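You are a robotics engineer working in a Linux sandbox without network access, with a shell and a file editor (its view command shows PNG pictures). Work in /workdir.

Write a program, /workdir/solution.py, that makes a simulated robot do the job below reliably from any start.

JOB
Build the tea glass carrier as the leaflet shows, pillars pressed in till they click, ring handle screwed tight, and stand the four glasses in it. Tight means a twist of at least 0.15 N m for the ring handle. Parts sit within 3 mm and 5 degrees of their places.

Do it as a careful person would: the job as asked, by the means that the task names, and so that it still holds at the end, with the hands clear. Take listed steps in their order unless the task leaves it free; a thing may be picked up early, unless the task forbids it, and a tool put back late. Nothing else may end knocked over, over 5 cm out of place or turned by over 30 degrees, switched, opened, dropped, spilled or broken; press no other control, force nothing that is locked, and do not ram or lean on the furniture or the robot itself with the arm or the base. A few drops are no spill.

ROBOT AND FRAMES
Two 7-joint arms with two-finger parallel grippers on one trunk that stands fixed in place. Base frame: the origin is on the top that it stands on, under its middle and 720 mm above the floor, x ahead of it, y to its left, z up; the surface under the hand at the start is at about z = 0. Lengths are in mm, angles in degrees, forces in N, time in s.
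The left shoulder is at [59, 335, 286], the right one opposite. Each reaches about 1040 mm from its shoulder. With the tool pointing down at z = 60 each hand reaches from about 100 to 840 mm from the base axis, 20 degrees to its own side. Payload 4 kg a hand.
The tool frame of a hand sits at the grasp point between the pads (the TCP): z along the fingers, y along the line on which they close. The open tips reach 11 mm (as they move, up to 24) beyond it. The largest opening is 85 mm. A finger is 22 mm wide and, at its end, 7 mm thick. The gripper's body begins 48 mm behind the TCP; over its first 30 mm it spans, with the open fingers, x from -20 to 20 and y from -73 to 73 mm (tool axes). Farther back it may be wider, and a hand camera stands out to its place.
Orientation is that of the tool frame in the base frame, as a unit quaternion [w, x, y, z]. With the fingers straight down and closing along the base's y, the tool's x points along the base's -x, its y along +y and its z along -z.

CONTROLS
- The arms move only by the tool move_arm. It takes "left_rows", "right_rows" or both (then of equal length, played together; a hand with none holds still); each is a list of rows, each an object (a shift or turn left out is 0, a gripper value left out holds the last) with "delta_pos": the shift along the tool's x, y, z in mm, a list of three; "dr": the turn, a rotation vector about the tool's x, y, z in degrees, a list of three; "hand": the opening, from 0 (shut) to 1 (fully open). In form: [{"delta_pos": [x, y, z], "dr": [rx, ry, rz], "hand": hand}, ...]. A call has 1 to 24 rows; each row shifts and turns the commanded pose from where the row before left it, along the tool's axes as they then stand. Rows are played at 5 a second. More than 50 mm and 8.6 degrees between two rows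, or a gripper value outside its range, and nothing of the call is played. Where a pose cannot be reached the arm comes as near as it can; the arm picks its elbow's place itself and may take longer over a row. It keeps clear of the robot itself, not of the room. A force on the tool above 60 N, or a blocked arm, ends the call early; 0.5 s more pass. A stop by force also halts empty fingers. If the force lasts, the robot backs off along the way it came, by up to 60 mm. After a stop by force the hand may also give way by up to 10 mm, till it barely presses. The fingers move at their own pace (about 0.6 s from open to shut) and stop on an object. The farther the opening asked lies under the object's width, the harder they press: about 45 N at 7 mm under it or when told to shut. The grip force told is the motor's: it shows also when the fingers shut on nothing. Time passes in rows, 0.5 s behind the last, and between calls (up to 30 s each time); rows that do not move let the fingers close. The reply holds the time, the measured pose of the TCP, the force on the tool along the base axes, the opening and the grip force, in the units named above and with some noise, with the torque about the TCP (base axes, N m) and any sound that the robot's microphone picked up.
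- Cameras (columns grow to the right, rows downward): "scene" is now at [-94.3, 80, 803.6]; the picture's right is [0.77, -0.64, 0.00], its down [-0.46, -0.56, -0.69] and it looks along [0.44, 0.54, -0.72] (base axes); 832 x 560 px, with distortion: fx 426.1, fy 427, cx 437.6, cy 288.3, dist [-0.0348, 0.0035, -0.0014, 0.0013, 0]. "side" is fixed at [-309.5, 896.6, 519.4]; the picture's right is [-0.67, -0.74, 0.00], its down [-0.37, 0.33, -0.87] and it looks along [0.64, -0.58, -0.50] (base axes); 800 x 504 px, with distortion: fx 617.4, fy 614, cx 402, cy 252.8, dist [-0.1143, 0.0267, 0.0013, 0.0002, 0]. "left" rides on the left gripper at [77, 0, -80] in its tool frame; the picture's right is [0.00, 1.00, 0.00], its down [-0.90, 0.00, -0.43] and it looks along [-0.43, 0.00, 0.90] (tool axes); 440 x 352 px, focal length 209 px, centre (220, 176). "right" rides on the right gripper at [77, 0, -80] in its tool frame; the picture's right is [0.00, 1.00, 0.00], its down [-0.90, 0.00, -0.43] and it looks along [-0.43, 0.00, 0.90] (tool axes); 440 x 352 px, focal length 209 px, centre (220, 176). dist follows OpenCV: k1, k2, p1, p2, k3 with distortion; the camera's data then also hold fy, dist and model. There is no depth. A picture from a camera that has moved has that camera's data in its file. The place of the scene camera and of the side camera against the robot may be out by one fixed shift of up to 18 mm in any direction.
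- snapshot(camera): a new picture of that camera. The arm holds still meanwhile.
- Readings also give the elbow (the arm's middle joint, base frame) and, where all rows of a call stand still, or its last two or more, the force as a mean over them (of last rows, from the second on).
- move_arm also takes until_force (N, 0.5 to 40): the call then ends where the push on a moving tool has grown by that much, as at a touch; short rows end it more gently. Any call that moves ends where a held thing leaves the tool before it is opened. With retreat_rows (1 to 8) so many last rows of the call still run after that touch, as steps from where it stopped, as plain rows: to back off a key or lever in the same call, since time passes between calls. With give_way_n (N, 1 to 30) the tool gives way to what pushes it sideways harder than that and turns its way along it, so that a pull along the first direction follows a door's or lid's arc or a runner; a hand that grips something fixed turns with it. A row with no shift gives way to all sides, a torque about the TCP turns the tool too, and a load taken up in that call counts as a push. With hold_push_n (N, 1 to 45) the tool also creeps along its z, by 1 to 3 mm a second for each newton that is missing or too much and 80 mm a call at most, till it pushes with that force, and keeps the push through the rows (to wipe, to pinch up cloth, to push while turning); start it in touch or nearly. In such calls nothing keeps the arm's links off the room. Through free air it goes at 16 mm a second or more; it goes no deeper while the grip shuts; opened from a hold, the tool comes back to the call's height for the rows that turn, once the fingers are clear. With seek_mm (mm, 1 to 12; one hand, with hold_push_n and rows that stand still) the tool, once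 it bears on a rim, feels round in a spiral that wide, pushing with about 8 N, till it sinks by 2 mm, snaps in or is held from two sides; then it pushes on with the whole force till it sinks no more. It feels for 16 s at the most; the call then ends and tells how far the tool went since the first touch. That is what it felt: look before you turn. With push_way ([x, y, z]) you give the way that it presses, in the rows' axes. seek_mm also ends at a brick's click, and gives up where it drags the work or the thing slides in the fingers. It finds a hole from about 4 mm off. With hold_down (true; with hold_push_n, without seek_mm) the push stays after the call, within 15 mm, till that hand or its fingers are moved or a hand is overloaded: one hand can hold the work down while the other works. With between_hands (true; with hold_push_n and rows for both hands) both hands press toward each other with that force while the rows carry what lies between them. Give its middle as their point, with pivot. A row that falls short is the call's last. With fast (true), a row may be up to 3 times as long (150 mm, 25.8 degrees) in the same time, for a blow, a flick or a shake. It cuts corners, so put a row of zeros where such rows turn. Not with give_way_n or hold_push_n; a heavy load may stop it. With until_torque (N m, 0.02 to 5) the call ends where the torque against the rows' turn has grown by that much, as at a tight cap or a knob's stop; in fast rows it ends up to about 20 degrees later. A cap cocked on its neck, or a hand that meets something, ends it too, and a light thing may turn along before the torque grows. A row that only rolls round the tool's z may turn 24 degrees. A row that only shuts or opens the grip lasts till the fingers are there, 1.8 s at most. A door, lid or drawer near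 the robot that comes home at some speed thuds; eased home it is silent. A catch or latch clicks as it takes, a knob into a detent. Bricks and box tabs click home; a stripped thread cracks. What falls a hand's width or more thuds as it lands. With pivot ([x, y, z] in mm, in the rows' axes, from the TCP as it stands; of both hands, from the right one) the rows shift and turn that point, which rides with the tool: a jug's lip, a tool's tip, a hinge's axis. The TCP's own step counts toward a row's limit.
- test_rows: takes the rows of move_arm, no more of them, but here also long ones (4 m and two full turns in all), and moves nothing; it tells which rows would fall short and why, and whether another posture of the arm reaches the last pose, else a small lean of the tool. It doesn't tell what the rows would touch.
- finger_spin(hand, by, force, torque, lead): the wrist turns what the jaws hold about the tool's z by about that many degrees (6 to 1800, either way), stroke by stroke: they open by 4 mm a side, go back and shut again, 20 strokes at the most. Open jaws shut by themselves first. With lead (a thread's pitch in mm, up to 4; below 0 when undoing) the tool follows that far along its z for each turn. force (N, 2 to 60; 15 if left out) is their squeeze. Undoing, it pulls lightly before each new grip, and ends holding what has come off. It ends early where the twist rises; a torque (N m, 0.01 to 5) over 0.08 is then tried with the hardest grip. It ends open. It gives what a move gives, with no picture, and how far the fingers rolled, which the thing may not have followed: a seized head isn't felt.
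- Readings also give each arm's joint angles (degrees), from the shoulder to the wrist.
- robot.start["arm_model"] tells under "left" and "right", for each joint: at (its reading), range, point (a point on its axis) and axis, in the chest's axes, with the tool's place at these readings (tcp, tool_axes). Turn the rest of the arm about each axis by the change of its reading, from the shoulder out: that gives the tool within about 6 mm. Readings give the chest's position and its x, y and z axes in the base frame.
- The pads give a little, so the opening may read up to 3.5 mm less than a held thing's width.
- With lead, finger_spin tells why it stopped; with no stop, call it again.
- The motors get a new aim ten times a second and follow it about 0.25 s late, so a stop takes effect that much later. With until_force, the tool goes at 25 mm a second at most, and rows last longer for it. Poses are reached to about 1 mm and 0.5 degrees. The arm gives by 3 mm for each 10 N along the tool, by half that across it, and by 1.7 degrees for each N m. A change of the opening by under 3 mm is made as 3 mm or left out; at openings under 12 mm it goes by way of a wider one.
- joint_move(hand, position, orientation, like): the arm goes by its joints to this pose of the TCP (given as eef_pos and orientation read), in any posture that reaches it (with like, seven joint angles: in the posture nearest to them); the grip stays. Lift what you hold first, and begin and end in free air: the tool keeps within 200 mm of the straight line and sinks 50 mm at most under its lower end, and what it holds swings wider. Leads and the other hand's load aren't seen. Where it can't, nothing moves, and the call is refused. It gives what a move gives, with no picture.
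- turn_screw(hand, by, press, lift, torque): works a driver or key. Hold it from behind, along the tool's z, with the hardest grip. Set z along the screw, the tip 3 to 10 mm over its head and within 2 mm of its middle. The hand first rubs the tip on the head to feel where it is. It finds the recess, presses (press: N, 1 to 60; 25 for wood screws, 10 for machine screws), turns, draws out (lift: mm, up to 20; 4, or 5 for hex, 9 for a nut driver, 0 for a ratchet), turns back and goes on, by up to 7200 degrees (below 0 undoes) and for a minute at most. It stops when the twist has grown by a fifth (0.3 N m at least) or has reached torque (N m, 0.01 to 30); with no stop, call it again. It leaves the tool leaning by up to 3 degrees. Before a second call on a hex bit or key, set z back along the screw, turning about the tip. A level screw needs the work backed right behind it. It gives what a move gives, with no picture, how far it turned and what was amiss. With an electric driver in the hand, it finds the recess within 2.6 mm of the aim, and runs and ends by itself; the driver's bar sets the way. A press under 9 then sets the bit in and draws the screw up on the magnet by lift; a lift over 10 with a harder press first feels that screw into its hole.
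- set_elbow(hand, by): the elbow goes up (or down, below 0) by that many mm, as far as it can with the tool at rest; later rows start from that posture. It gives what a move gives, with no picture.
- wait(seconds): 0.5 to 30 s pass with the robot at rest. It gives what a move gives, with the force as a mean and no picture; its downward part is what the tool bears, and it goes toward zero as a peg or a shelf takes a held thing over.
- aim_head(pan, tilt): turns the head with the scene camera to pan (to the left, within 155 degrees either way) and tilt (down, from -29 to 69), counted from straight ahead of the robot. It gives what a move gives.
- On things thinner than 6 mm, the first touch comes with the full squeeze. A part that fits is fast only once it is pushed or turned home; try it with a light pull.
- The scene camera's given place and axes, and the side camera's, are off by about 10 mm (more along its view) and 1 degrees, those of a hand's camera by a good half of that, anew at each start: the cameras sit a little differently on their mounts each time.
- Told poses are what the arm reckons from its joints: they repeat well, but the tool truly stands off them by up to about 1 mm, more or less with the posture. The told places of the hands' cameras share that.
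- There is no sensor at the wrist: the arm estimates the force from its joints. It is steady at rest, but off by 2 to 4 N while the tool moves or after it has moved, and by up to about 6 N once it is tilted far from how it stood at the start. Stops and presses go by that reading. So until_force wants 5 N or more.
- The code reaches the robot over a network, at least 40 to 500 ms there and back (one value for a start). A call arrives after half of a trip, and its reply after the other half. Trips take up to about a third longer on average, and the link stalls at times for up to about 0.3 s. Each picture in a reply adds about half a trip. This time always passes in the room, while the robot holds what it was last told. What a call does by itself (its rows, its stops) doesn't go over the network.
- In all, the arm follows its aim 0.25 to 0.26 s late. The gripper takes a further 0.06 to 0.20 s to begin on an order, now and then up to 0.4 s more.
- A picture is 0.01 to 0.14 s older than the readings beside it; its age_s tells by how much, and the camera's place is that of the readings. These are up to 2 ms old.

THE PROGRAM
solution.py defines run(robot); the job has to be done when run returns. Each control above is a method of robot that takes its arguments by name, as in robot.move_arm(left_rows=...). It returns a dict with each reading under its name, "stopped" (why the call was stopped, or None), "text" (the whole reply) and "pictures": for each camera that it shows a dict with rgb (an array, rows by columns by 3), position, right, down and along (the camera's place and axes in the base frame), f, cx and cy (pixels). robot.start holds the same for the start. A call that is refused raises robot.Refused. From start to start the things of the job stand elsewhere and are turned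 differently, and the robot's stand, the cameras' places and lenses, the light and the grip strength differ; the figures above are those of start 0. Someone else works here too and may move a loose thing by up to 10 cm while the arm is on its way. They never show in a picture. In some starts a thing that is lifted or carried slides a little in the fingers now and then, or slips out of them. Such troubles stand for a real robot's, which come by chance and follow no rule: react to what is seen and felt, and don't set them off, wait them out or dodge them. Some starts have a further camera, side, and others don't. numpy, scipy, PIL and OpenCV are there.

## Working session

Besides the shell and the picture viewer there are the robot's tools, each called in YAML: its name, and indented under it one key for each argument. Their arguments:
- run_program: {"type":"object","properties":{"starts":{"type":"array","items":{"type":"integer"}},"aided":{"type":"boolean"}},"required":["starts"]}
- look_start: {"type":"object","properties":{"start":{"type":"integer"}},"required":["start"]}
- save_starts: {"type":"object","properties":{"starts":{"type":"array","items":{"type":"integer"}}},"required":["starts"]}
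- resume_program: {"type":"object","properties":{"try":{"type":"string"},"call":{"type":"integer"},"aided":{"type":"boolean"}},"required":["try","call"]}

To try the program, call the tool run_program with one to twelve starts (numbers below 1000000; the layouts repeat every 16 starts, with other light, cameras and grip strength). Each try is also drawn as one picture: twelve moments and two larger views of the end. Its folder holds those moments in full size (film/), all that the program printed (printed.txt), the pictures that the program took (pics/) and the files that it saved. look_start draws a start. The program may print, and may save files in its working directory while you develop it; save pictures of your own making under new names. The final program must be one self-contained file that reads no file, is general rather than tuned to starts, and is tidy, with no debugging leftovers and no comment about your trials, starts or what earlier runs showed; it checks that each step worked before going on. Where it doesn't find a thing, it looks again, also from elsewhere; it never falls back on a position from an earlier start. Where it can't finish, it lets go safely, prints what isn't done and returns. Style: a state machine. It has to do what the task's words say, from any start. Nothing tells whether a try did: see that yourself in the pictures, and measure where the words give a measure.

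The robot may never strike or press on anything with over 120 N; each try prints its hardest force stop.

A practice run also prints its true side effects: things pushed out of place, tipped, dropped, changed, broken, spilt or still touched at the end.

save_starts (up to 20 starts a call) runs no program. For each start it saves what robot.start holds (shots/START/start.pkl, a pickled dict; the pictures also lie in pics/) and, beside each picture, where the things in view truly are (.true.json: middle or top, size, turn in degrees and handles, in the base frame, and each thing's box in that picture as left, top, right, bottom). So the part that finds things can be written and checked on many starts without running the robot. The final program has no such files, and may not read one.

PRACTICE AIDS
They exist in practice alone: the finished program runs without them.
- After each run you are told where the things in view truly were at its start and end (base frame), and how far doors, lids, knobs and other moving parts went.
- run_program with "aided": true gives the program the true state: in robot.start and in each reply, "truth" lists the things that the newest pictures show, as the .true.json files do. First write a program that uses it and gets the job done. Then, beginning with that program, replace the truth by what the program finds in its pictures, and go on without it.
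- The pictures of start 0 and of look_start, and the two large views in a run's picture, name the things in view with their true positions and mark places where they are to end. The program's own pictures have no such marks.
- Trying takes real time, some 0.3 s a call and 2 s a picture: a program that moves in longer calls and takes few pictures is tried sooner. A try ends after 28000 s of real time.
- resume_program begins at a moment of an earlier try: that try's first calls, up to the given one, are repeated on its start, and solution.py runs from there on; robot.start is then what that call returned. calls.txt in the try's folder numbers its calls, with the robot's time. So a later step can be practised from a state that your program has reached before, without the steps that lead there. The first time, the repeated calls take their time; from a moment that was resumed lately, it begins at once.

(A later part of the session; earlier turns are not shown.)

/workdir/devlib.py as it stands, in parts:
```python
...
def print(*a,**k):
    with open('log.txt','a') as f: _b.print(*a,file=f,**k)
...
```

run_program:
  starts: [4009,4015]

```text
start 4009: the program ran to its end; ended at 868 s after 685 calls; force stops 0; side effects: none; picture: runs/033_start4009/film.png
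truly, at the start (base frame, mm): teal hole plate middle [249.0, 225.0, 22.0], turned -90.0 degrees; red sleeve middle [458.0, 107.0, 34.0], turned -41.0 degrees; tea glass middle [189.0, 365.0, 52.0], turned -70.0 degrees; tea glass middle [290.0, 358.0, 52.0], turned -179.0 degrees; tea glass middle [384.0, 380.0, 52.0], turned -90.0 degrees; tea glass middle [508.0, 390.0, 52.0], turned -79.0 degrees; brass pillar middle [217.0, 107.0, 41.0], turned -90.0 degrees; brass pillar middle [217.0, 52.0, 41.0], turned -90.0 degrees; brass pillar middle [272.0, 107.0, 41.0], turned -90.0 degrees; brass pillar middle [272.0, 52.0, 41.0], turned -90.0 degrees; ring handle middle [511.0, 8.0, 10.0], turned -45.0 degrees; mug middle [383.0, 575.0, 124.0], turned -128.0 degrees; tea cup middle [472.0, 581.0, 116.0], turned -97.0 degrees; tea cup middle [547.0, 574.0, 116.0], turned -92.0 degrees; mug middle [314.0, 582.0, 124.0], turned -114.0 degrees; serving tray middle [450.0, 650.0, 100.0], turned -90.0 degrees
truly, at the end (base frame, mm): teal hole plate middle [428.0, 225.0, 74.0], turned -91.0 degrees; red sleeve middle [428.0, 225.0, 102.0], turned -28.0 degrees; tea glass middle [470.0, 265.0, 72.0], turned -26.0 degrees; tea glass middle [390.0, 265.0, 72.0], turned -136.0 degrees; tea glass middle [388.0, 185.0, 72.0], turned -121.0 degrees; tea glass middle [468.0, 185.0, 72.0], turned -35.0 degrees; brass pillar middle [430.0, 289.0, 49.0], turned -16.0 degrees; brass pillar middle [365.0, 226.0, 49.0], turned -91.0 degrees; brass pillar middle [493.0, 224.0, 49.0], turned -91.0 degrees; brass pillar middle [428.0, 161.0, 49.0], turned -46.0 degrees; ring handle middle [429.0, 225.0, 157.0], turned -112.0 degrees; carrier base middle [429.0, 225.0, 73.0], turned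 -91.0 degrees; pale parts board middle [343.0, 225.0, 11.0], turned -90.0 degrees; glass carrier leaflet middle [665.0, 225.0, 133.0], turned -90.0 degrees; tea bag middle [382.0, -325.0, 4.0], turned 24.0 degrees; saucer middle [275.0, -270.0, 9.0], turned -90.0 degrees
The carrier is built and the four glasses stand in it.

start 4015: the program ran to its end; ended at 1084 s after 840 calls; force stops 0; side effects: none; picture: runs/033_start4015/film.png
truly, at the start (base frame, mm): teal hole plate middle [249.0, 225.0, 22.0], turned -90.0 degrees; red sleeve middle [499.0, 113.0, 34.0], turned 28.0 degrees; tea glass middle [130.0, 406.0, 23.0], turned 108.0 degrees; tea glass middle [299.0, 380.0, 52.0], turned -90.0 degrees; tea glass middle [420.0, 386.0, 52.0], turned -36.0 degrees; tea glass middle [506.0, 340.0, 52.0], turned 0.0 degrees; brass pillar middle [217.0, 107.0, 41.0], turned -90.0 degrees; brass pillar middle [217.0, 52.0, 41.0], turned -90.0 degrees; brass pillar middle [272.0, 107.0, 41.0], turned -90.0 degrees; brass pillar middle [272.0, 52.0, 41.0], turned -90.0 degrees; ring handle middle [484.0, 20.0, 13.0], turned -171.0 degrees; mug middle [383.0, 575.0, 124.0], turned -128.0 degrees; tea cup middle [472.0, 581.0, 116.0], turned -97.0 degrees; mug middle [314.0, 582.0, 124.0], turned -114.0 degrees; serving tray middle [450.0, 650.0, 100.0], turned -90.0 degrees; tea cup middle [547.0, 574.0, 116.0], turned -92.0 degrees
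truly, at the end (base frame, mm): 
Setback: the fingers did not close on the ring handle.
Setback: the glass met something on its way down.
Setback: the glass met something on its way down.
Setback: the glass met something on its way down.
Setback: the glass met something on its way down.
Setback: the glass met something on its way down.
Setback: the glass met something on its way down.
Setback: the glass met something on its way down.
Setback: the glass met something on its way down.
Setback: the glass met something on its way down.
Setback: the glass met something on its way down.
Not done: 1 x glass.
```

```bash
cd /workdir; tail -90 runs/033_start4015/calls.txt | awk '{printf "%s:%s:%s ", $1,$2,substr($4,1,4)}'; echo; python3 - <<'E'
import glob,cv2,numpy as np
F=sorted(glob.glob('runs/033_start4015/pics/*_left.png'),key=lambda f:int(f.split('/')[-1].split('_')[0]))[-36:]
print([f.split('/')[-1][:-9] for f in F])
I=[cv2.imread(f) for f in F]
for i,f in zip(I,F): cv2.putText(i,f.split('/')[-1][:-9],(5,20),0,.7,(0,255,255),2)
I=[cv2.resize(i,None,fx=.75,fy=.75,interpolation=cv2.INTER_AREA) for i in I]
cv2.imwrite('v/a.png',np.vstack([np.hstack(I[i:i+6]) for i in range(0,36,6)]))
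E
grep Mem mem.txt | awk '{print $(NF-4)}' | sort -n | tail -1
```

```text
751:987.7:test 752:988.6:move 753:990.0:move 754:990.2:snap 755:991.2:move 756:992.5:move 757:993.9:move 758:995.5:move 759:995.6:snap 760:995.9:test 761:996.9:move 762:998.3:move 763:998.4:snap 764:999.5:move 765:1000.8:move 766:1002.2:move 767:1003.8:move 768:1003.8:snap 769:1004.2:test 770:1005.2:move 771:1006.7:move 772:1006.8:snap 773:1007.9:move 774:1009.2:move 775:1010.6:move 776:1012.4:move 777:1012.5:snap 778:1012.8:test 779:1013.8:move 780:1015.4:move 781:1015.5:snap 782:1016.5:move 783:1017.9:move 784:1019.2:move 785:1021.0:move 786:1021.1:snap 787:1021.5:test 788:1022.5:move 789:1023.8:move 790:1023.9:snap 791:1025.0:move 792:1026.3:move 793:1027.7:move 794:1029.2:move 795:1029.3:snap 796:1029.6:test 797:1030.6:move 798:1032.0:move 799:1032.1:snap 800:1033.1:move 801:1034.3:move 802:1035.7:move 803:1037.3:move 804:1037.4:snap 805:1037.7:test 806:1038.7:move 807:1040.1:move 808:1040.2:snap 809:1041.3:move 810:1042.6:move 811:1044.0:move 812:1045.5:move 813:1045.6:snap 814:1046.0:test 815:1047.2:move 816:1048.5:move 817:1048.6:snap 818:1049.7:move 819:1051.0:move 820:1052.4:move 821:1054.0:move 822:1054.0:snap 823:1054.4:test 824:1055.4:move 825:1056.7:move 826:1056.8:snap 827:1057.9:move 828:1059.3:move 829:1062.4:move 830:1065.3:move 831:1068.3:move 832:1071.3:move 833:1074.2:move 834:1077.1:move 835:1077.2:snap 836:1078.0:move 837:1079.6:move 838:1080.6:move 839:1081.5:move 840:1084.3:move 
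['678', '680', '694', '696', '710', '714', '718', '720', '735', '737', '753', '757', '762', '768', '778', '780', '798', '803', '807', '812', '816', '821', '825', '830', '834', '839', '843', '849', '853', '858', '862', '867', '871', '876', '880', '889']
1072
```

View /workdir/v/a.png

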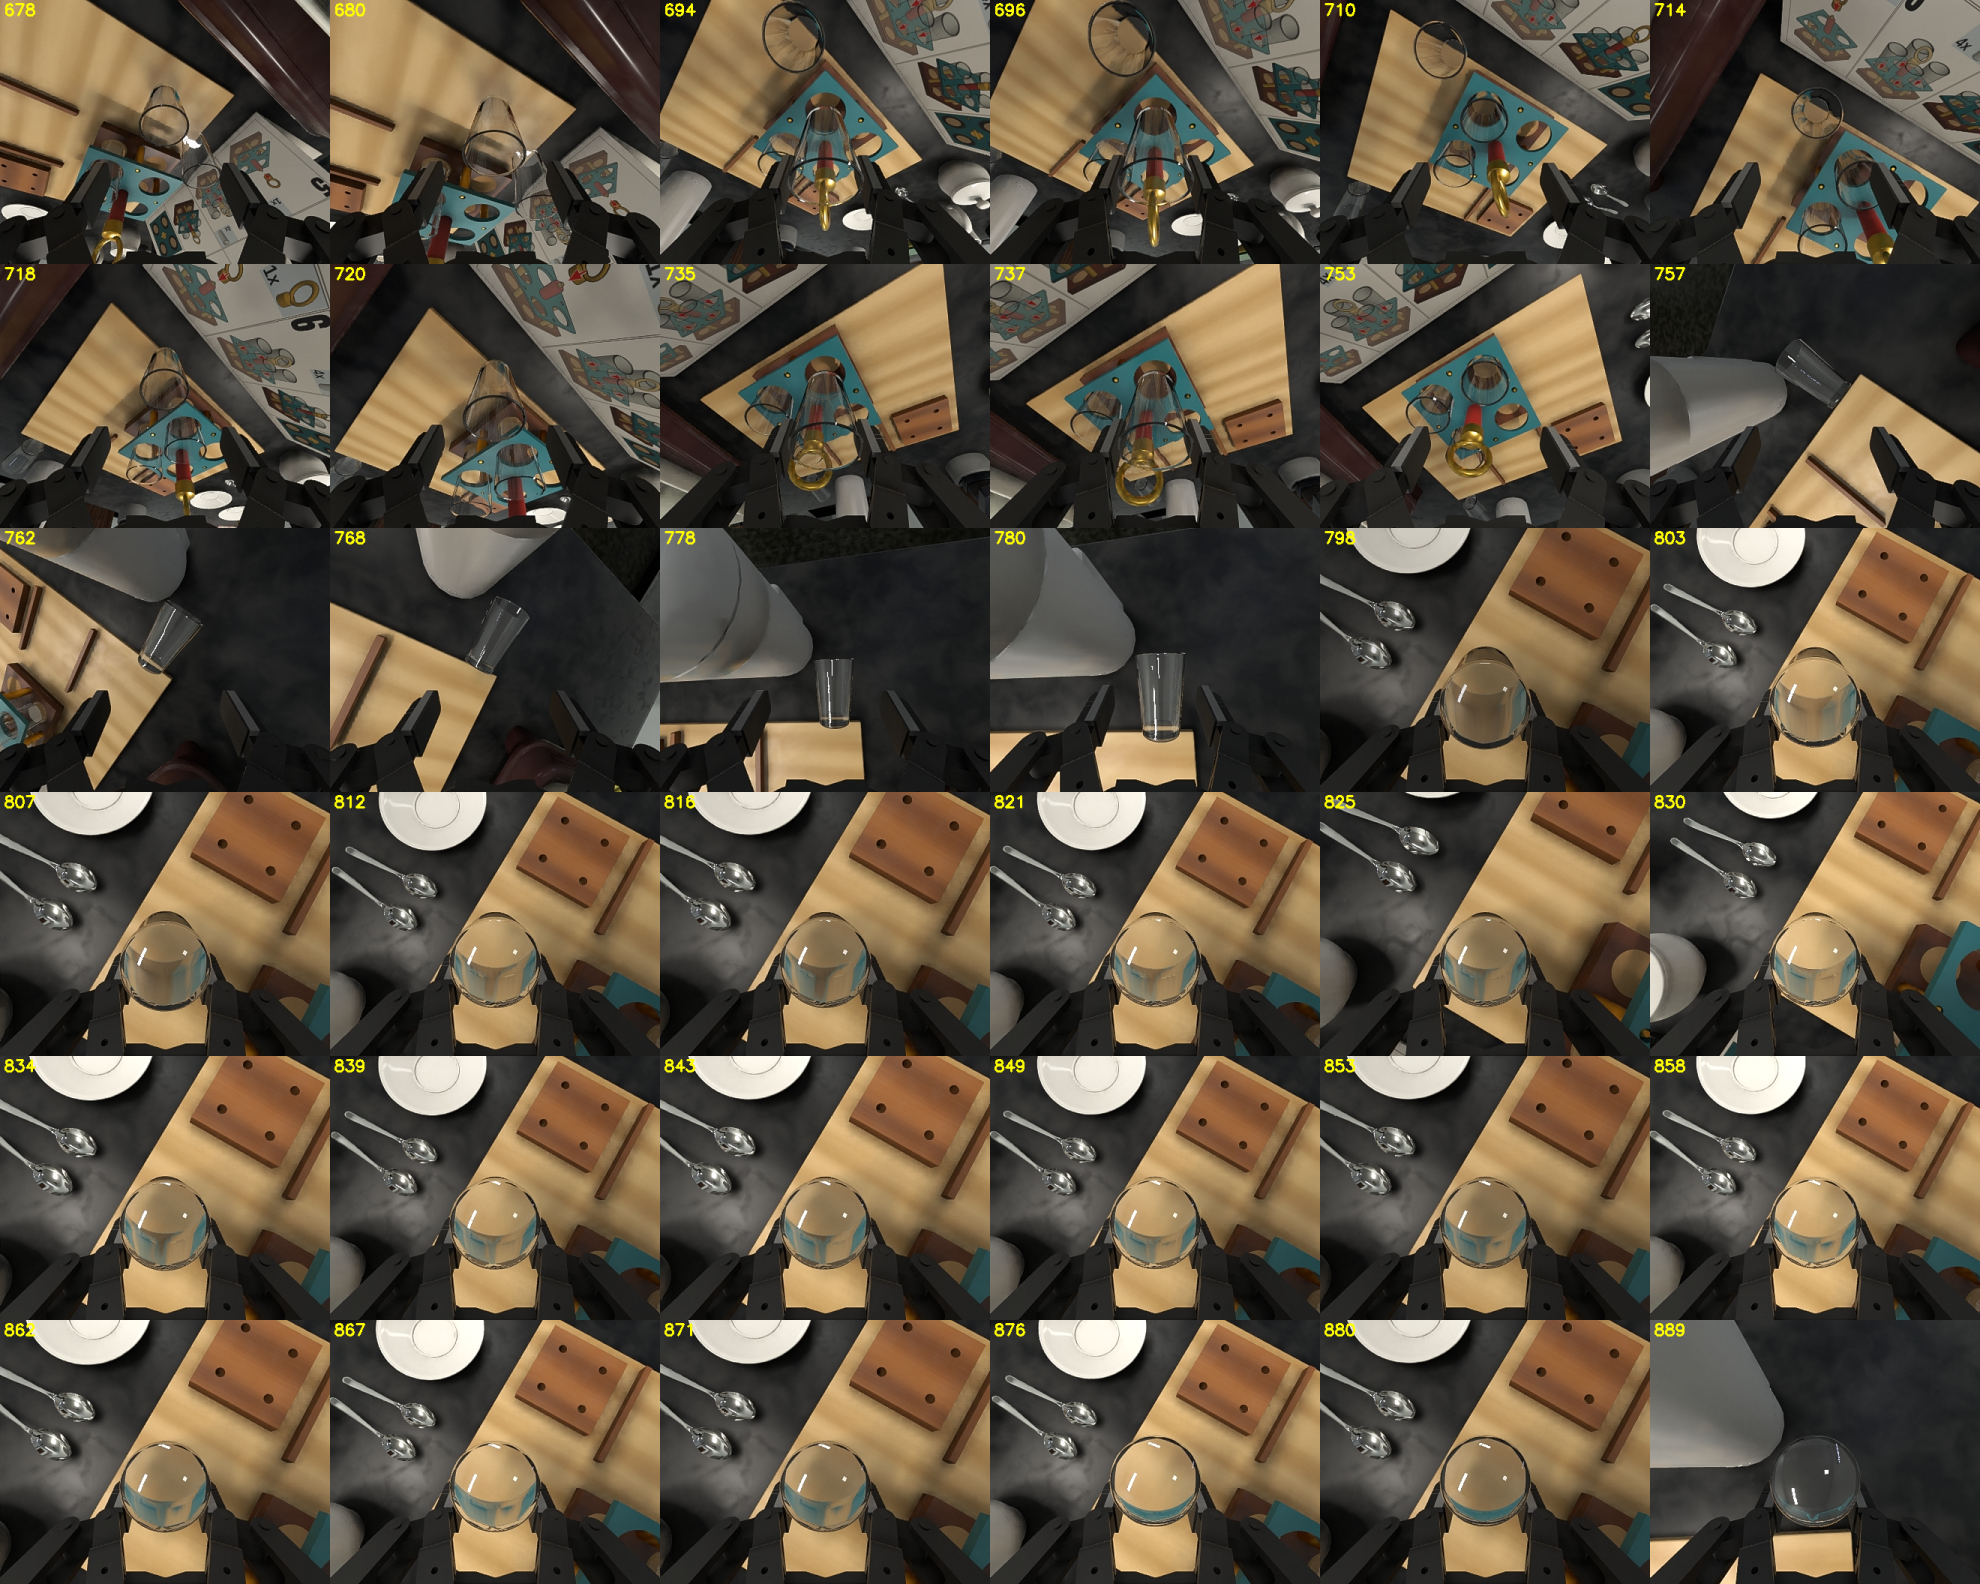

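View /workdir/runs/033_start4015/film.png

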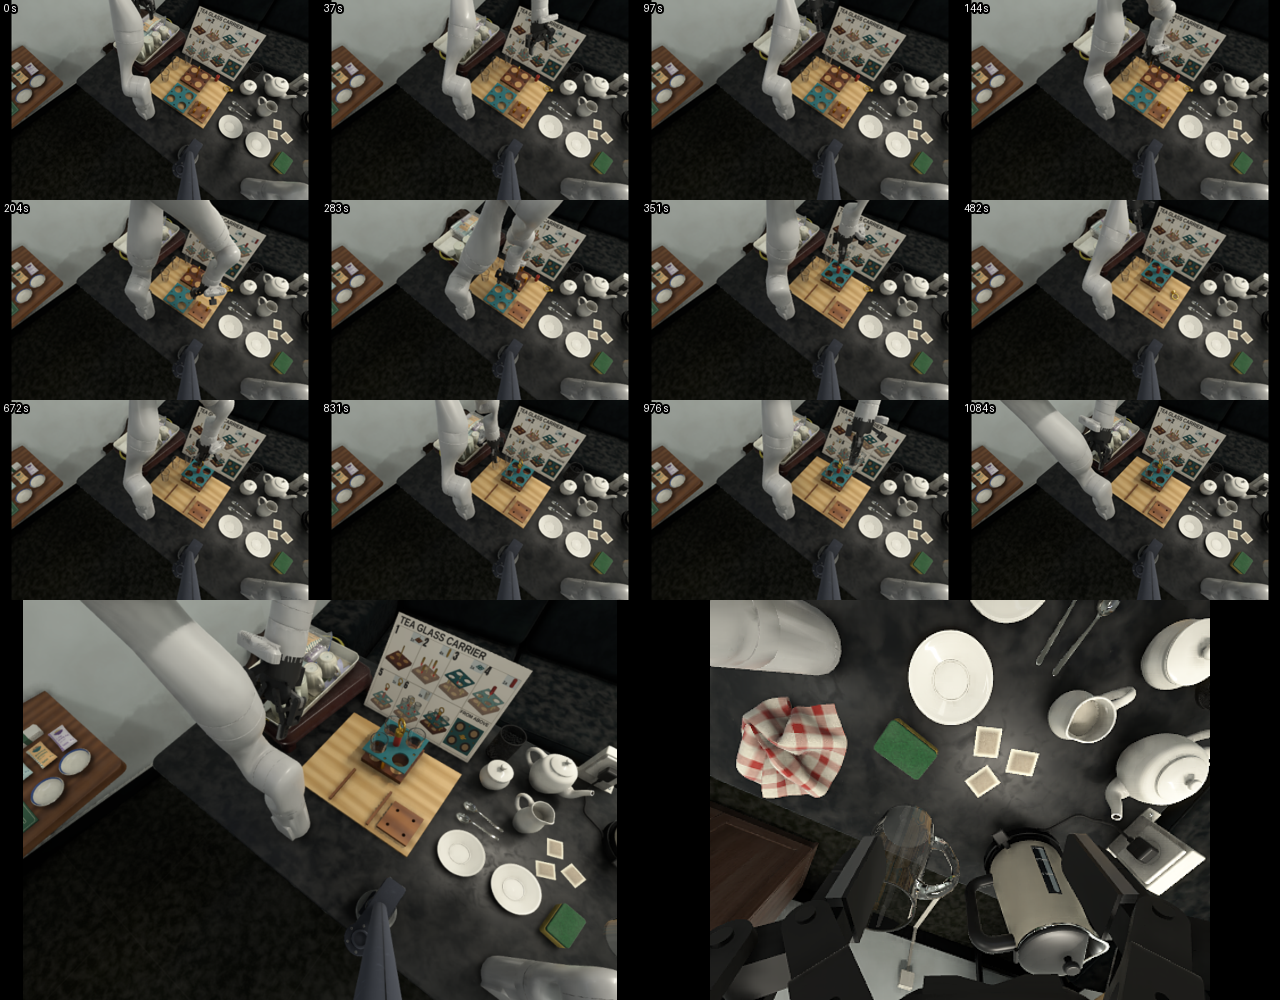

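```bash
cd /workdir && ls runs | tail -8 && cat runs/033_start4015/printed.txt | head -60 && wc -l src/*.py && cat src/70_job.py
```

```text
032_start4014
032_start4015
032_start4016
032_start4017
032_start4018
032_start4019
033_start4009
033_start4015
Setback: the fingers did not close on the ring handle.
Setback: the glass met something on its way down.
Setback: the glass met something on its way down.
Setback: the glass met something on its way down.
Setback: the glass met something on its way down.
Setback: the glass met something on its way down.
Setback: the glass met something on its way down.
Setback: the glass met something on its way down.
Setback: the glass met something on its way down.
Setback: the glass met something on its way down.
Setback: the glass met something on its way down.
Not done: 1 x glass.
  193 src/10_core.py
  197 src/20_arm.py
  141 src/30_camera.py
  307 src/35_shapes.py
   37 src/40_square.py
  302 src/45_search.py
  261 src/50_plan.py
  265 src/60_hand.py
  343 src/70_job.py
 2046 total
# ---------------------------------------------------------------------------------------------
# The job, as a state machine: each state is a method that returns the next one
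# ---------------------------------------------------------------------------------------------

LOOKOUTS = [(420, 290, 400), (420, 140, 400), (380, 450, 400), (330, 250, 440)]
SURVEY = [(110, -130), (-90, -130), (-150, 150), (-20, 150), (130, 150)]        # in the board's frame
WIDER_SURVEY = [(150, 0), (20, -190), (-200, -100), (-220, 60), (-220, 220), (-60, 240), (120, 230), (0, 0)]
SETBACKS_PER_STEP, SETBACKS_IN_ALL = 9, 30
TOLERANCE, WELL_CENTRED = 3.0, 1.5


class Job:
    def __init__(self, robot):
        self.robot = robot
        self.arm = Arm(robot, "left")
        self.camera = Camera(self.arm)
        self.scene = self.hand = None
        self.views = []                 # pictures that still show the scene as it is
        self.target = None              # the thing being worked on
        self.kind = None
        self.setbacks = self.all_setbacks = self.strokes = self.nudges = 0

    def run(self):
        state = self.make_room
        while state:
            print('==', state.__name__, self.arm.reply['t'])  # DEV
            try:
                state = state()
            except (Setback, ValueError, self.robot.Refused) as trouble:       # ValueError: a fit with nothing to go on
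                print(f"Setback: {trouble}.")
                if isinstance(trouble, ValueError): import traceback; print('BUG', traceback.format_exc())  # DEV
                self.setbacks += 1
                self.all_setbacks += 1
                spent = self.setbacks > SETBACKS_PER_STEP or self.all_setbacks > SETBACKS_IN_ALL
                state = None if state == self.finish else self.finish if spent else self.recover
        self.report()

    def steps_left(self):
        left = list(STEPS)
        for thing in self.scene.mounted if self.scene else ():
            left.remove(thing.shape)
        return left

    def report(self):
        left = [shape.name for shape in self.steps_left()]
        if left:
            print("Not done: " + ", ".join(f"{left.count(name)} x {name}" for name in dict.fromkeys(left)) + ".")
        elif any(norm(off_seat(glass)) > TOLERANCE for glass in self.scene.glasses):
            print("Not done: the carrier is built and filled, but a glass stands off the middle of its seat.")
        else:
            print("The carrier is built and the four glasses stand in it.")

    # ----- finding things

    def make_room(self):
        other = Arm(self.robot, "right")
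        other.rise(330)
        other.move(Pose([330, -330, 360], tool_orientation(-60)))
        return self.find_board

    def overview(self):
        arm = self.arm
        place = self.scene.board([80, 30, 390]) if self.scene else np.array(LOOKOUTS[self.setbacks % len(LOOKOUTS)])
        if arm.flipped:
            arm.unwind(place)
        arm.rise(300, step=40)
        arm.move(Pose(place, tool_orientation(180)), opening=MAX_OPENING)
        arm.raise_elbow()
        return self.camera.look()

    def find_board(self):
        """Finds the base, sets the camera up on it, and then finds the board and the leaflet."""
        arm, camera = self.arm, Camera(self.arm)
        self.camera = camera
        view = self.overview()
        score, base = spot(view, BASE, BOARD_HEIGHT + BASE_HEIGHT)
        if score < 0.4:
            raise Setback("the base is not in sight")
        self.views = [view]
        bearing = heading(base.p - arm.shoulder)
        for roll, lean in ((-120, 0), (-40, 0), (0, 20), (0, -20), (40, 0), (120, 0)):
            R = tool_orientation(bearing - 180 - roll, spin(bearing)[:2, :2] @ [0, -lean])
            arm.move(Pose(base.p - 175 * R[:, 2], R))
            self.views.append(camera.look())
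        base = calibrate(camera, self.views, base)
        print('calibrated', score, base.pose.p, base.support, camera.correction.p)  # DEV
        if base.support < 0.5:
            raise Setback("the pictures of the base do not agree")
        camera.slack = 3
        camera.balance(self.views, base.pose)
        board = fit_pose([view], BOARD, spot(view, BOARD, BOARD_HEIGHT)[1], LEVEL, (8, 5, 3, 2))
        print('board', board.pose.p, board.pose.yaw, board.support, leaflet_foot(view, board.pose))  # DEV
        if board.support < 0.3 or not within(board.pose.inverse()(base.pose.p), BOARD_HALF):
            raise Setback("the board is not in sight")
        self.scene = Scene(board.pose, leaflet_foot(view, board.pose), base.pose)
        self.hand = Hand(arm, camera, self.scene)
        return self.survey

    def look_at_carrier(self):
        """Finds the carrier again, looks at it from all round, and strikes off what is not in it."""
        scene = self.scene
        self.views = [self.overview()]
        board = fit_pose(self.views, BOARD, spot(self.views[0], BOARD, BOARD_HEIGHT)[1], LEVEL, (8, 5, 3, 2))
        print('board', board.pose.p, board.pose.yaw, board.support)  # DEV
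        if board.support > 0.4:
            scene.board = board.pose
        scene.locate_base(self.views[0])
        close = self.hand.look_at(scene.base.p + 50 * UP, 260, 4)
        if not scene.refit_base(close) and not any(scene.locate_base(view) for view in close):
            raise Setback("the carrier is not in sight")
        self.views += close
        scene.review(close)

    def survey(self):
        """Looks over the whole board and finds all the loose parts anew."""
        scene, hand = self.scene, self.hand
        if not self.views:
            self.look_at_carrier()
        if self.steps_left() and (part := self.part_in_seat()):
            self.target = part
            return {PILLAR: self.press, HANDLE: self.tighten}.get(part.shape, self.check)
        for corner in SURVEY:
            self.views += hand.look_at(scene.board([*corner, 25]), 310, 2)
        scene.loose = []
        scene.search(self.views)
        if any(scene.missing(shape) for shape in STEPS):
            for corner in WIDER_SURVEY:
                self.views += hand.look_at(scene.board([*corner, 25]), 240 + 10 * self.setbacks, 2, self.views)
            scene.search(self.views)
        if doubtful := [t for t in scene.loose if t.shape in self.steps_left()[:1] and t.score < SURE_SCORE + 0.07]:
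            for thing in doubtful:
                self.views += hand.look_at(thing.pose.p, 200, 3)
            scene.loose = [t for t in scene.loose if t not in doubtful]
            scene.search(self.views)
        for t in scene.loose: print('  ', t.shape.name, t.pose.p, round(t.pose.tilt), round(t.score, 2))  # DEV
        return self.choose

    def part_in_seat(self):
        """The part that is next, if it already sits in one of its seats."""
        shape = self.steps_left()[0]
        seats = self.scene.seats(shape, 15 if shape is HANDLE else 360)
        for group in [seats] if shape is HANDLE else ([seat] for seat in seats):
            if part := self.scene.seated(self.views, shape, group, 7.0 if shape is HANDLE else 3.0):
                return part
        return None

    # ----- moving parts

    def choose(self):
        self.views = []
        if not self.steps_left():
            return self.inspect
        shape = self.steps_left()[0]
        things = [t for t in self.scene.loose if t.shape is shape]
        if not things:
            raise Setback(f"no {shape.name} is in sight")
        things.sort(key=lambda t: (t.score < SURE_SCORE, not t.upright, -t.score))
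        first = self.setbacks // 2 % len(things)
        self.target = next((t for t in things[first:-1] if plan(self.hand.space(), t)), things[-1])
        return self.fetch

    def fetch(self):
        hand, thing = self.hand, self.target
        views = hand.look_at(thing.pose.p, 200, 1 if thing.pose.tilt < 1 else 3)
        hand.refit(thing, views)
        due = thing.shape is self.steps_left()[0]
        if not (found := plan(hand.space(), thing, due)):
            if due and (other := self.scene.neighbour(thing)):
                self.target = other
                return self.fetch
            raise Setback(f"the hand finds no way to the {thing.shape.name}")
        grasp, self.kind = found
        print('plan', self.kind.name, grasp)  # DEV
        hand.pick(thing, grasp, views)
        return self.mount if self.kind is Kind.MOUNT else self.put_down

    def goal(self):
        hand = self.hand
        goal = Errand(hand.space(), hand.held.shape, self.kind).reachable_goal(hand.held.pose, hand.grasp.opening)
        print('goal', goal and (goal.p, round(goal.yaw)))  # DEV
        return goal

    def put_down(self):
        """Puts the held part down on a free spot, or else back where it was."""
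        thing = self.target
        pose = self.goal() or thing.pose
        self.hand.set_down(pose)
        thing.pose, thing.moves = pose, thing.moves + 1
        self.scene.loose.append(thing)
        return self.fetch if thing.shape is self.steps_left()[0] else self.choose

    def mount(self):
        hand, shape, clicks = self.hand, self.hand.held.shape, self.arm.clicks
        if not (goal := self.goal()):
            raise Setback(f"the hand finds no way to put the {shape.name} in")
        seat = self.scene.base.inverse() * goal
        hand.insert(seat)
        self.target = Thing(shape, seat)
        if shape is HANDLE:
            return self.start_thread
        clicked = shape is not PILLAR or hand.press((8, 6), clicks)
        hand.let_go()
        hand.withdraw()
        return self.check if clicked else self.press

    def press(self):
        """Presses a pillar home by its shoulder, with the fingers shut round its upper pin."""
        hand, arm, scene = self.hand, self.arm, self.scene
        space = hand.space()
        tools = [Pose(scene.base(self.target.pose([0, 0, 22 + fingertip(6)])), tool_orientation(yaw))
                 for yaw in range(0, 360, 15)]
        tool = min(tools, key=lambda tool: space.cost(tool, 20) + space.effort(tool))
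        hand.travel(tool.raised(50), 20)
        arm.move(tool.raised(12))
        arm.settle(tool.raised(12))
        arm.move(tool.raised(3), step=3, until_force=7)
        arm.grip(5)
        hand.press((10, 6, 4), arm.clicks)
        high = arm.pose.p[2] - tool.p[2]
        print('pressed', arm.opening, high)  # DEV
        arm.release(24)
        hand.withdraw()
        if high > 1.5:
            raise Setback("the pillar does not go home")
        return self.check

    def start_thread(self):
        """Gives the ring handle, still held by its hub, its first turn on the rod."""
        hand, arm = self.hand, self.arm
        hand.twist(np.clip(90 - arm.roll(arm.pose), 90, 210), 6)
        self.target.pose.R = spin((arm.pose * hand.held.pose).yaw - self.scene.base.yaw)
        self.strokes = 0
        hand.let_go(64)
        return self.tighten

    def tighten(self):
        """Gives the ring handle up to half a turn, holding the ring by its flat sides."""
        hand, arm, scene, ring = self.hand, self.arm, self.scene, self.target

        def tool():
            middle = scene.base * ring.pose.raised(max(0.0, 4 - 0.6 * self.strokes))
            poses = [Pose(middle([0, 0, 13]), tool_orientation(middle.yaw + turn)) for turn in (90, 270)]
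            return min(poses, key=lambda pose: abs(arm.roll(pose) + 45))

        if norm((arm.aim.p - tool().p)[:2]) > 6 or arm.flipped:
            hand.travel(tool().raised(60), 64)
        else:
            arm.move(arm.aim.at_height(tool().p[2]), step=10)
        arm.move(tool(), step=12, turn=22, opening=64)
        arm.raise_elbow()
        if not scene.refit_base([self.camera.look().past([scene.base(ring.points)])]):
            raise Setback("the carrier is not where it was")
        arm.settle(tool())
        if not 3 < arm.grip(0) < 11 or self.strokes > 20:
            arm.release(64)
            raise Setback("the ring handle does not sit on its thread")
        before = arm.pose
        tight = hand.twist(90 - arm.roll(before), HOLD_DOWN)
        ring.pose.R = spin(ring.pose.yaw + arm.pose.yaw - before.yaw)
        self.strokes += 1
        arm.release(64)
        if not tight:
            return self.tighten
        hand.withdraw()
        return self.check

    # ----- checking

    def check(self):
        """Makes sure by sight that the part just put in sits in its place."""
        scene, part = self.scene, self.target
        middle = scene.base(part.pose.p)
        scene.mounted.append(part)
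        views = self.hand.look_at(middle + 10 * UP, 200, 1 + min(self.setbacks, 2))
        if not scene.refit_base(views) or not scene.seated(views, part.shape, [part.pose]):
            scene.mounted.remove(part)
            raise Setback(f"the {part.shape.name} does not show in its place")
        self.setbacks = self.hand.variety = 0
        return self.gauge if part.shape is HANDLE else self.survey if self.views else self.choose

    def gauge(self):
        """Looks at the base through the clamped plate, so that the glasses will stand true to their seats."""
        views = self.hand.look_at(self.scene.base.p + 30 * UP, 220, 3)
        if not self.scene.refit_base(views):
            raise Setback("the carrier is not where it was")
        self.scene.refit_plate(views)
        return self.survey if self.views else self.choose

    def inspect(self):
        self.look_at_carrier()
        if self.steps_left():
            raise Setback(f"the {self.steps_left()[0].name} is not in its place")
        self.target = max(self.scene.glasses, key=lambda glass: norm(off_seat(glass)))
        return self.centre if norm(off_seat(self.target)) > WELL_CENTRED and self.nudges < 8 else self.finish

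    def centre(self):
        """Sets a glass, within the play that its hole leaves it, on the middle of its seat."""
        scene, glass, error = self.scene, self.target, off_seat(self.target)
        scene.mounted.remove(glass)
        self.views, self.nudges = [], self.nudges + 1
        self.target, self.kind = Thing(GLASS, scene.base * glass.pose), Kind.MOUNT
        self.hand.nudge(self.target, -scene.base.R @ error)
        self.target = Thing(GLASS, glass.pose.shifted(-error))
        return self.check

    def recover(self):
        """Tries again with what the hand still holds; else frees the hand and looks at everything anew."""
        hand, arm = self.hand, self.arm
        self.views = []
        arm.play([{}] * 4)
        arm.aim = arm.pose
        if not hand:
            return self.find_board
        hand.variety = min(4.0, 0.8 * (self.setbacks - 1))
        if not hand.holds():
            hand.let_go(max(arm.opening, hand.grasp.opening if hand.grasp else 0))
            hand.withdraw()
            return self.survey
        arm.rise(min(arm.aim.p[2] + 40, 280), step=10)
        view, beyond = hand.look()
        hand.refit_held(view)
        if self.kind is Kind.MOUNT and self.scene.locate_base(beyond) and self.setbacks % 3 and self.goal():
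            return self.mount
        self.kind = Kind.LAY if hand.held.shape is PILLAR or self.kind is Kind.LAY else Kind.STAND
        return self.put_down

    def finish(self):
        """Sets down what the hand may still hold, and takes the hand clear."""
        hand, arm = self.hand, self.arm
        arm.aim = arm.pose
        if hand and hand.holds():
            self.kind = Kind.LAY if hand.held.shape is PILLAR else Kind.STAND
            try:
                self.put_down()
            except (Setback, self.robot.Refused):
                arm.move(arm.aim.at_height(0), step=5, until_force=7)
        arm.release(max(arm.opening, hand.grasp.opening if hand and hand.grasp else 0))
        arm.rise(320)
        return None


def run(robot):
    Job(robot).run()
```

```bash
cd /workdir && cat src/60_hand.py
```

```text
# ---------------------------------------------------------------------------------------------
# Skills of the working hand
# ---------------------------------------------------------------------------------------------

# How far above its seat a part first meets the carrier, and how far above it may rest once it is in.
ENTRY = {PILLAR: (PIN_LENGTH, 4.5), PLATE: (ROD_HEIGHT - PLATE_LEVEL + PLATE_THICKNESS, 2.5),
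         SLEEVE: (ROD_HEIGHT - PLATE_LEVEL, 4.0), HANDLE: (ROD_HEIGHT - SLEEVE_LEVEL, 6.8), GLASS: (PLATE_LEVEL, 5.0)}
HOLD_DOWN = 22.0                    # the push, in N, that keeps the carrier from turning with the ring handle
TIGHT = 0.45                        # the twist, in N m, that has to be read; the reading may be 0.3 too high


class Hand:
    SIGHT = unit([-0.33, 0, 1])         # in the tool frame: toward the part of the picture above the fingers

    def __init__(self, arm, camera, scene):
        self.arm, self.camera, self.scene = arm, camera, scene
        self.held = None                # a thing with its pose in the tool frame
        self.grasp = None
        self.firm_hold = None           # that pose, as it was when the thing last moved in the fingers
        self.down_at_pick = None        # the way it hung then, in the tool frame
        self.variety = 0.0

    def space(self):
        return Space(self.arm, self.scene, self.variety)

    def holds(self):
        return bool(self.held) and self.arm.read("grip_force") > 8 and self.arm.opening > self.grasp.width - 8

    def travel(self, goal, opening=None):
        """Goes up, over and down to the goal, as low as the things on the way allow."""
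        arm, space = self.arm, self.space()
        if arm.flipped:
            arm.unwind(self.scene.board([20, 0, 400]))
        here, width = arm.aim, max(opening or 0, arm.opening)
        lowest = max(here.p[2], goal.p[2])
        for height in np.arange(lowest, max(lowest + 1, 340), 15):
            way = [here.at_height(height), goal.at_height(height)]
            over = [p for p in arm.path(way, 25, 12) if p.p[2] > height - 0.1]
            if max(map(arm.strain, over)) > 1.2 > arm.strain(upright := Pose(
                    over[len(over) // 2].p, tool_orientation(tool_angles(over[len(over) // 2].R)[2]))):
                way.insert(1, upright)
                over = [p for p in arm.path(way, 25, 12) if p.p[2] > height - 0.1]
            if all(space.room(p, width, self.held) > 18 for p in over):
                break
        if height > here.p[2] + 1:
            arm.move(way[0], step=30)
        arm.move(*way[1:], goal, step=30 if self.held else 45, opening=opening)
        arm.raise_elbow()

    def look(self):
        """A picture in which what the hand holds counts as hiding the scene."""
        view = self.camera.look()
        return view, view.past([view.tool(self.held.points)] if self.held else [])

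    def look_at(self, target, distance, count, taken=()):
        """Takes so many pictures of the target, each from a side that the others do not show."""
        views, space = [], self.space()
        for _ in range(count):
            options = []
            for yaw, side, lean in itertools.product(range(0, 360, 30), (-20, 0, 20), (-30, -15, 0, 15, 30, 45)):
                R = tool_orientation(yaw) @ rotation([side, lean, 0])
                sight = R @ self.SIGHT
                tool = Pose(target - distance * sight - R @ CAMERA_PLACE, R)
                novelty = min([angle_between(sight, target - v.pose.p) for v in [*taken, *views]] + [40])
                least = (40 - novelty) / 15 + max(0.0, angle_between(sight, -UP) - 22) / 10 + space.effort(tool)
                options.append((least, partial(space.cost, tool, MAX_OPENING), tool))
            for _ in range(4):
                _, tool = cheapest(options)
                if tool and self.arm.can_reach(tool):
                    with suppress(OutOfReach):
                        self.travel(tool, MAX_OPENING)
                    views.append(self.camera.look())
                    break
                options = [option for option in options if option[2] is not tool]
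        return views

    def refit(self, thing, views):
        """Measures a loose thing again in these pictures; the newest of them has to show it."""
        shape = thing.shape
        if not views:
            raise Setback(f"the {shape.name} cannot be looked at")
        guesses = [thing.pose] + [thing.pose * Pose(R=FINGERS_DOWN)] * (shape is PILLAR and not thing.upright)
        sighting = max((fit_pose(views, shape, guess, LEVEL if guess.tilt < 1 else LOOSE, (7, 4, 3, 2, 2))
                        for guess in guesses), key=lambda s: s.support)
        score = agreement_at(views[-1:], shape, sighting.pose)
        print('refit', thing.shape.name, sighting.pose.p, 'd', sighting.pose.p - thing.pose.p, 'tilt %.1f sup %.2f n %d score %.2f' % (sighting.pose.tilt, sighting.support, sighting.seen, score))  # DEV
        if score < 0.7 * shape.least_score:
            raise Setback(f"the {shape.name} is not where it was")
        points = sighting.pose(shape.skin)
        thing.pose = sighting.pose.raised(max(0.0, self.scene.floor(points).min() - points[:, 2].min()))

    def pick(self, thing, grasp, views):
        """Comes down on the thing, keeping it in sight, grips it and lifts it."""
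        arm, self.grasp = self.arm, grasp

        def hover(height):
            return grasp.tool(thing, self.scene).at_height(thing.points[:, 2].max() + height)

        self.travel(hover(70), MAX_OPENING)
        views = views + [self.camera.look()]
        self.refit(thing, views)
        arm.move(hover(45), hover(27), opening=grasp.opening, step=15)
        self.refit(thing, views + [self.camera.look()])
        arm.settle(hover(27))
        self.take(thing)
        self.scene.loose.remove(thing)
        arm.move(arm.aim.raised(14), step=5)

    def take(self, thing):
        """From just above the thing, goes down round it and shuts the fingers on it."""
        arm, grasp = self.arm, self.grasp
        tool = grasp.tool(thing, self.scene)
        if arm.move(tool, step=5, until_force=9):
            raise Setback(f"the fingers met something on their way to the {thing.shape.name}")
        arm.settle(tool)
        width = arm.grip(grasp.width - (8 if thing.shape is GLASS else 12))
        print('gripped', width, arm.read('grip_force'), arm.read('wrist_force'), arm.pose.p - tool.p)  # DEV
        if not -4.5 < width - grasp.width < 3 or arm.read("grip_force") < 10:
            raise Setback(f"the fingers did not close on the {thing.shape.name}")
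        hold = arm.pose.inverse() * thing.pose
        if thing.shape is not PLATE and abs(hold.axis[1]) < 0.7:
            hold = hold.nudged(np.r_[0, 0, 0, swing(hold.axis, hold.axis * [1, 0, 1])])
        self.held = Thing(thing.shape, hold.shifted([0, -hold(grasp.station)[1], 0]))
        self.firm_hold, self.down_at_pick = self.held.pose, -UP @ tool.R

    def nudge(self, thing, shift):
        """Lifts a standing thing a little and sets it down again this far aside."""
        arm, space = self.arm, self.space()
        _, self.grasp = cheapest((abs(grasp.lean) / 15 + space.effort(grasp.tool(thing, self.scene)),
                                  partial(pick_cost, space, thing, grasp), grasp)
                                 for grasp in mounting_grasps(thing.shape))
        if not self.grasp:
            raise Setback(f"the hand finds no way to the {thing.shape.name}")
        above = self.grasp.tool(thing, self.scene).raised(35)
        self.travel(above.raised(30), self.grasp.opening)
        arm.move(above, step=15)
        arm.settle(above)
        self.take(thing)
        goal = arm.pose.shifted(shift)
        arm.move(goal.raised(4), step=2)
        arm.settle(goal.raised(4), 0.3)
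        self.lower(goal)
        self.let_go()
        self.withdraw()

    def refit_held(self, view):
        """Measures how the held thing sits in the fingers, and returns how far that is from what was thought.

        One picture tells little about depth, so the simplest account that fits is taken: the thing has
        not moved, or it has slid straight down or up, or swung between the pads, or moved in any way.
        """
        held, before, pads = self.held, self.held.points, Pose(10 * UP)

        def fit(handicap, spread, reaches, down=0 * UP, start=0.0):
            def hold(x):
                return (pads.nudged(x[:6]) * pads.inverse() * self.firm_hold).shifted((start + x[6]) * down)

            x, support, _ = fit_outlines([view], held.shape, lambda x, _: view.tool * hold(x), (*spread, 2), reaches)
            return agreement_at([view], held.shape, view.tool * hold(x)) + 0.2 * support - handicap, hold(x)

        near, far, downs = (3, 2, 2), (12, 8, 5, 3, 2, 2), (self.down_at_pick, -UP @ view.tool.R)
        firm = fit(0.0, (0.3, 0.2, 0.2, 0.2, 0.3, 0.2), near)
        slid = [fit(0.08 + abs(start) / 300, (0.3, 0.2, 0.3, 0.2, 1, 0.2), near, down, start)
                for down in downs[:1 + (angle_between(*downs) > 15)] for start in range(-8, 17, 4)]
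        swung = fit(0.12, (0.3, 0.2, 0.3, 0.2, 5, 0.2), far)
        moved = fit(0.35, (3, 0.3, 4, 0.3, 4, 0.3), far)
        best = max(firm, *slid, swung, moved, key=lambda rated: rated[0])
        print('held', held.shape.name, best[1].p, 'firm %.2f slid %.2f swung %.2f moved %.2f' % (firm[0], max(s[0] for s in slid), swung[0], moved[0]), self.arm.opening)  # DEV
        held.pose = best[1]
        if best is not firm:
            self.firm_hold = held.pose
        return np.linalg.norm(held.points - before, axis=1).max()

    def let_go(self, opening=None):
        self.arm.release(opening or self.grasp.release)
        self.held = None

    def withdraw(self):
        """Lifts the open hand straight out from among the things."""
        self.arm.rise(self.arm.aim.p[2] + 20, step=10)
        self.arm.rise(self.arm.aim.p[2] + 55, step=20)

    def lower(self, tool, force=7):
        """Goes down to this pose or to the first touch, and returns how far short of it the hand is."""
        self.arm.move(tool.raised(-2.5), step=4, until_force=force)
        print('lower', self.arm.pose.p - tool.p, self.arm.read('wrist_force'), self.arm.reply['stopped'], self.arm.reply['text'].split('heard')[1:])  # DEV
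        return self.arm.pose.p[2] - tool.p[2]

    def ease_in(self, tool, slack):
        """Lowers to this pose, with a light push wherever the part catches; returns whether it got there."""
        arm, clicks = self.arm, self.arm.clicks
        while (short := self.lower(tool)) > slack and arm.clicks == clicks:
            arm.push(11, [{}] * 4)
            print('eased', arm.pose.p - tool.p, arm.clicks - clicks)  # DEV
            before, short = short, arm.pose.p[2] - tool.p[2]
            if short < slack or short > before - 2:
                break
        return short < slack or arm.clicks > clicks

    def set_down(self, pose):
        """Puts the held thing down at this pose."""
        shape = self.held.shape
        self.travel(tool_for(pose, self.held.pose).raised(22))
        for _ in range(3):
            moved = self.refit_held(self.camera.look())
            self.arm.move(tool_for(pose, self.held.pose).raised(16))
            if moved < 2:
                break
        if self.lower(tool_for(pose, self.held.pose).raised(-3)) > 12:
            raise Setback(f"the {shape.name} met something on its way down")
        self.let_go()
        self.withdraw()

    def insert(self, seat):
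        """Lines the held part up over its seat, by sight, and lowers it in."""
        shape, arm, scene = self.held.shape, self.arm, self.scene
        entry, slack = ENTRY[shape]

        def tool(height):
            return tool_for(scene.base * seat, self.held.pose).raised(height)

        self.travel(tool(entry + (20 if shape is GLASS else 45)))
        views = []
        for _ in range(5):
            view, beyond = self.look()
            views.append(beyond)
            moved = self.refit_held(view)
            if not scene.refit_base(views):
                raise Setback("the carrier is not where it was")
            if self.space().room(tool(0), self.grasp.release) < 1:
                raise Setback(f"the {shape.name} has slid too far in the fingers")
            arm.move(tool(entry + 8), step=12)
            if len(views) > 1 and moved < 1.2:
                break
        for aside in np.outer((0, 2.5, -2.5), unit(tool(0).R[:, 0] * [1, 1, 0])):
            arm.settle(tool(entry + 4).shifted(aside), 0.3)
            if self.ease_in(tool(0).shifted(aside), slack):
                if shape is GLASS:      # its hole leaves it some play, so it is set down a second time, finely
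                    arm.settle(tool(0).at_height(arm.pose.p[2] + 4), 0.3)
                    self.lower(tool(0))
                return
            arm.move(arm.aim.at_height(max(arm.aim.p[2], tool(entry + 4).p[2]) + 6), step=6)
        raise Setback(f"the {shape.name} does not go in")

    def press(self, depths, since):
        """Pushes down in stages until there has been a click since the given count; returns whether so."""
        arm = self.arm
        for depth in depths:
            if arm.clicks == since:
                arm.move(arm.aim.raised(-depth), step=1.5, until_force=32)
                print('press', arm.pose.p, arm.read('wrist_force'), arm.reply['stopped'], arm.reply['text'].split('heard')[1:])  # DEV
        return arm.clicks > since

    def twist(self, angle, push):
        """Turns what the fingers hold to the right while pushing down; returns whether it has come tight."""
        arm, count = self.arm, int(np.ceil(angle / 10))
        reply = arm.push(push, [{}] * 3 + [{"dr": [0, 0, angle / count]}] * count, until_torque=TIGHT)
        print('twist', arm.pose.p, arm.read('wrist_force'), arm.read('moment'), arm.opening, round(arm.roll(arm.pose)), (reply['stopped'] or '')[:50])  # DEV
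        if not reply["stopped"] and arm.read("moment")[2] < 0.7 * TIGHT:
            return False
        arm.push(push, [{}, {}, {"dr": [0, 0, 7]}, {}, {}])
        print('proof', arm.pose.p, arm.read('wrist_force'), arm.read('moment'), arm.opening, round(arm.roll(arm.pose)))  # DEV
        return arm.read("moment")[2] > TIGHT
```

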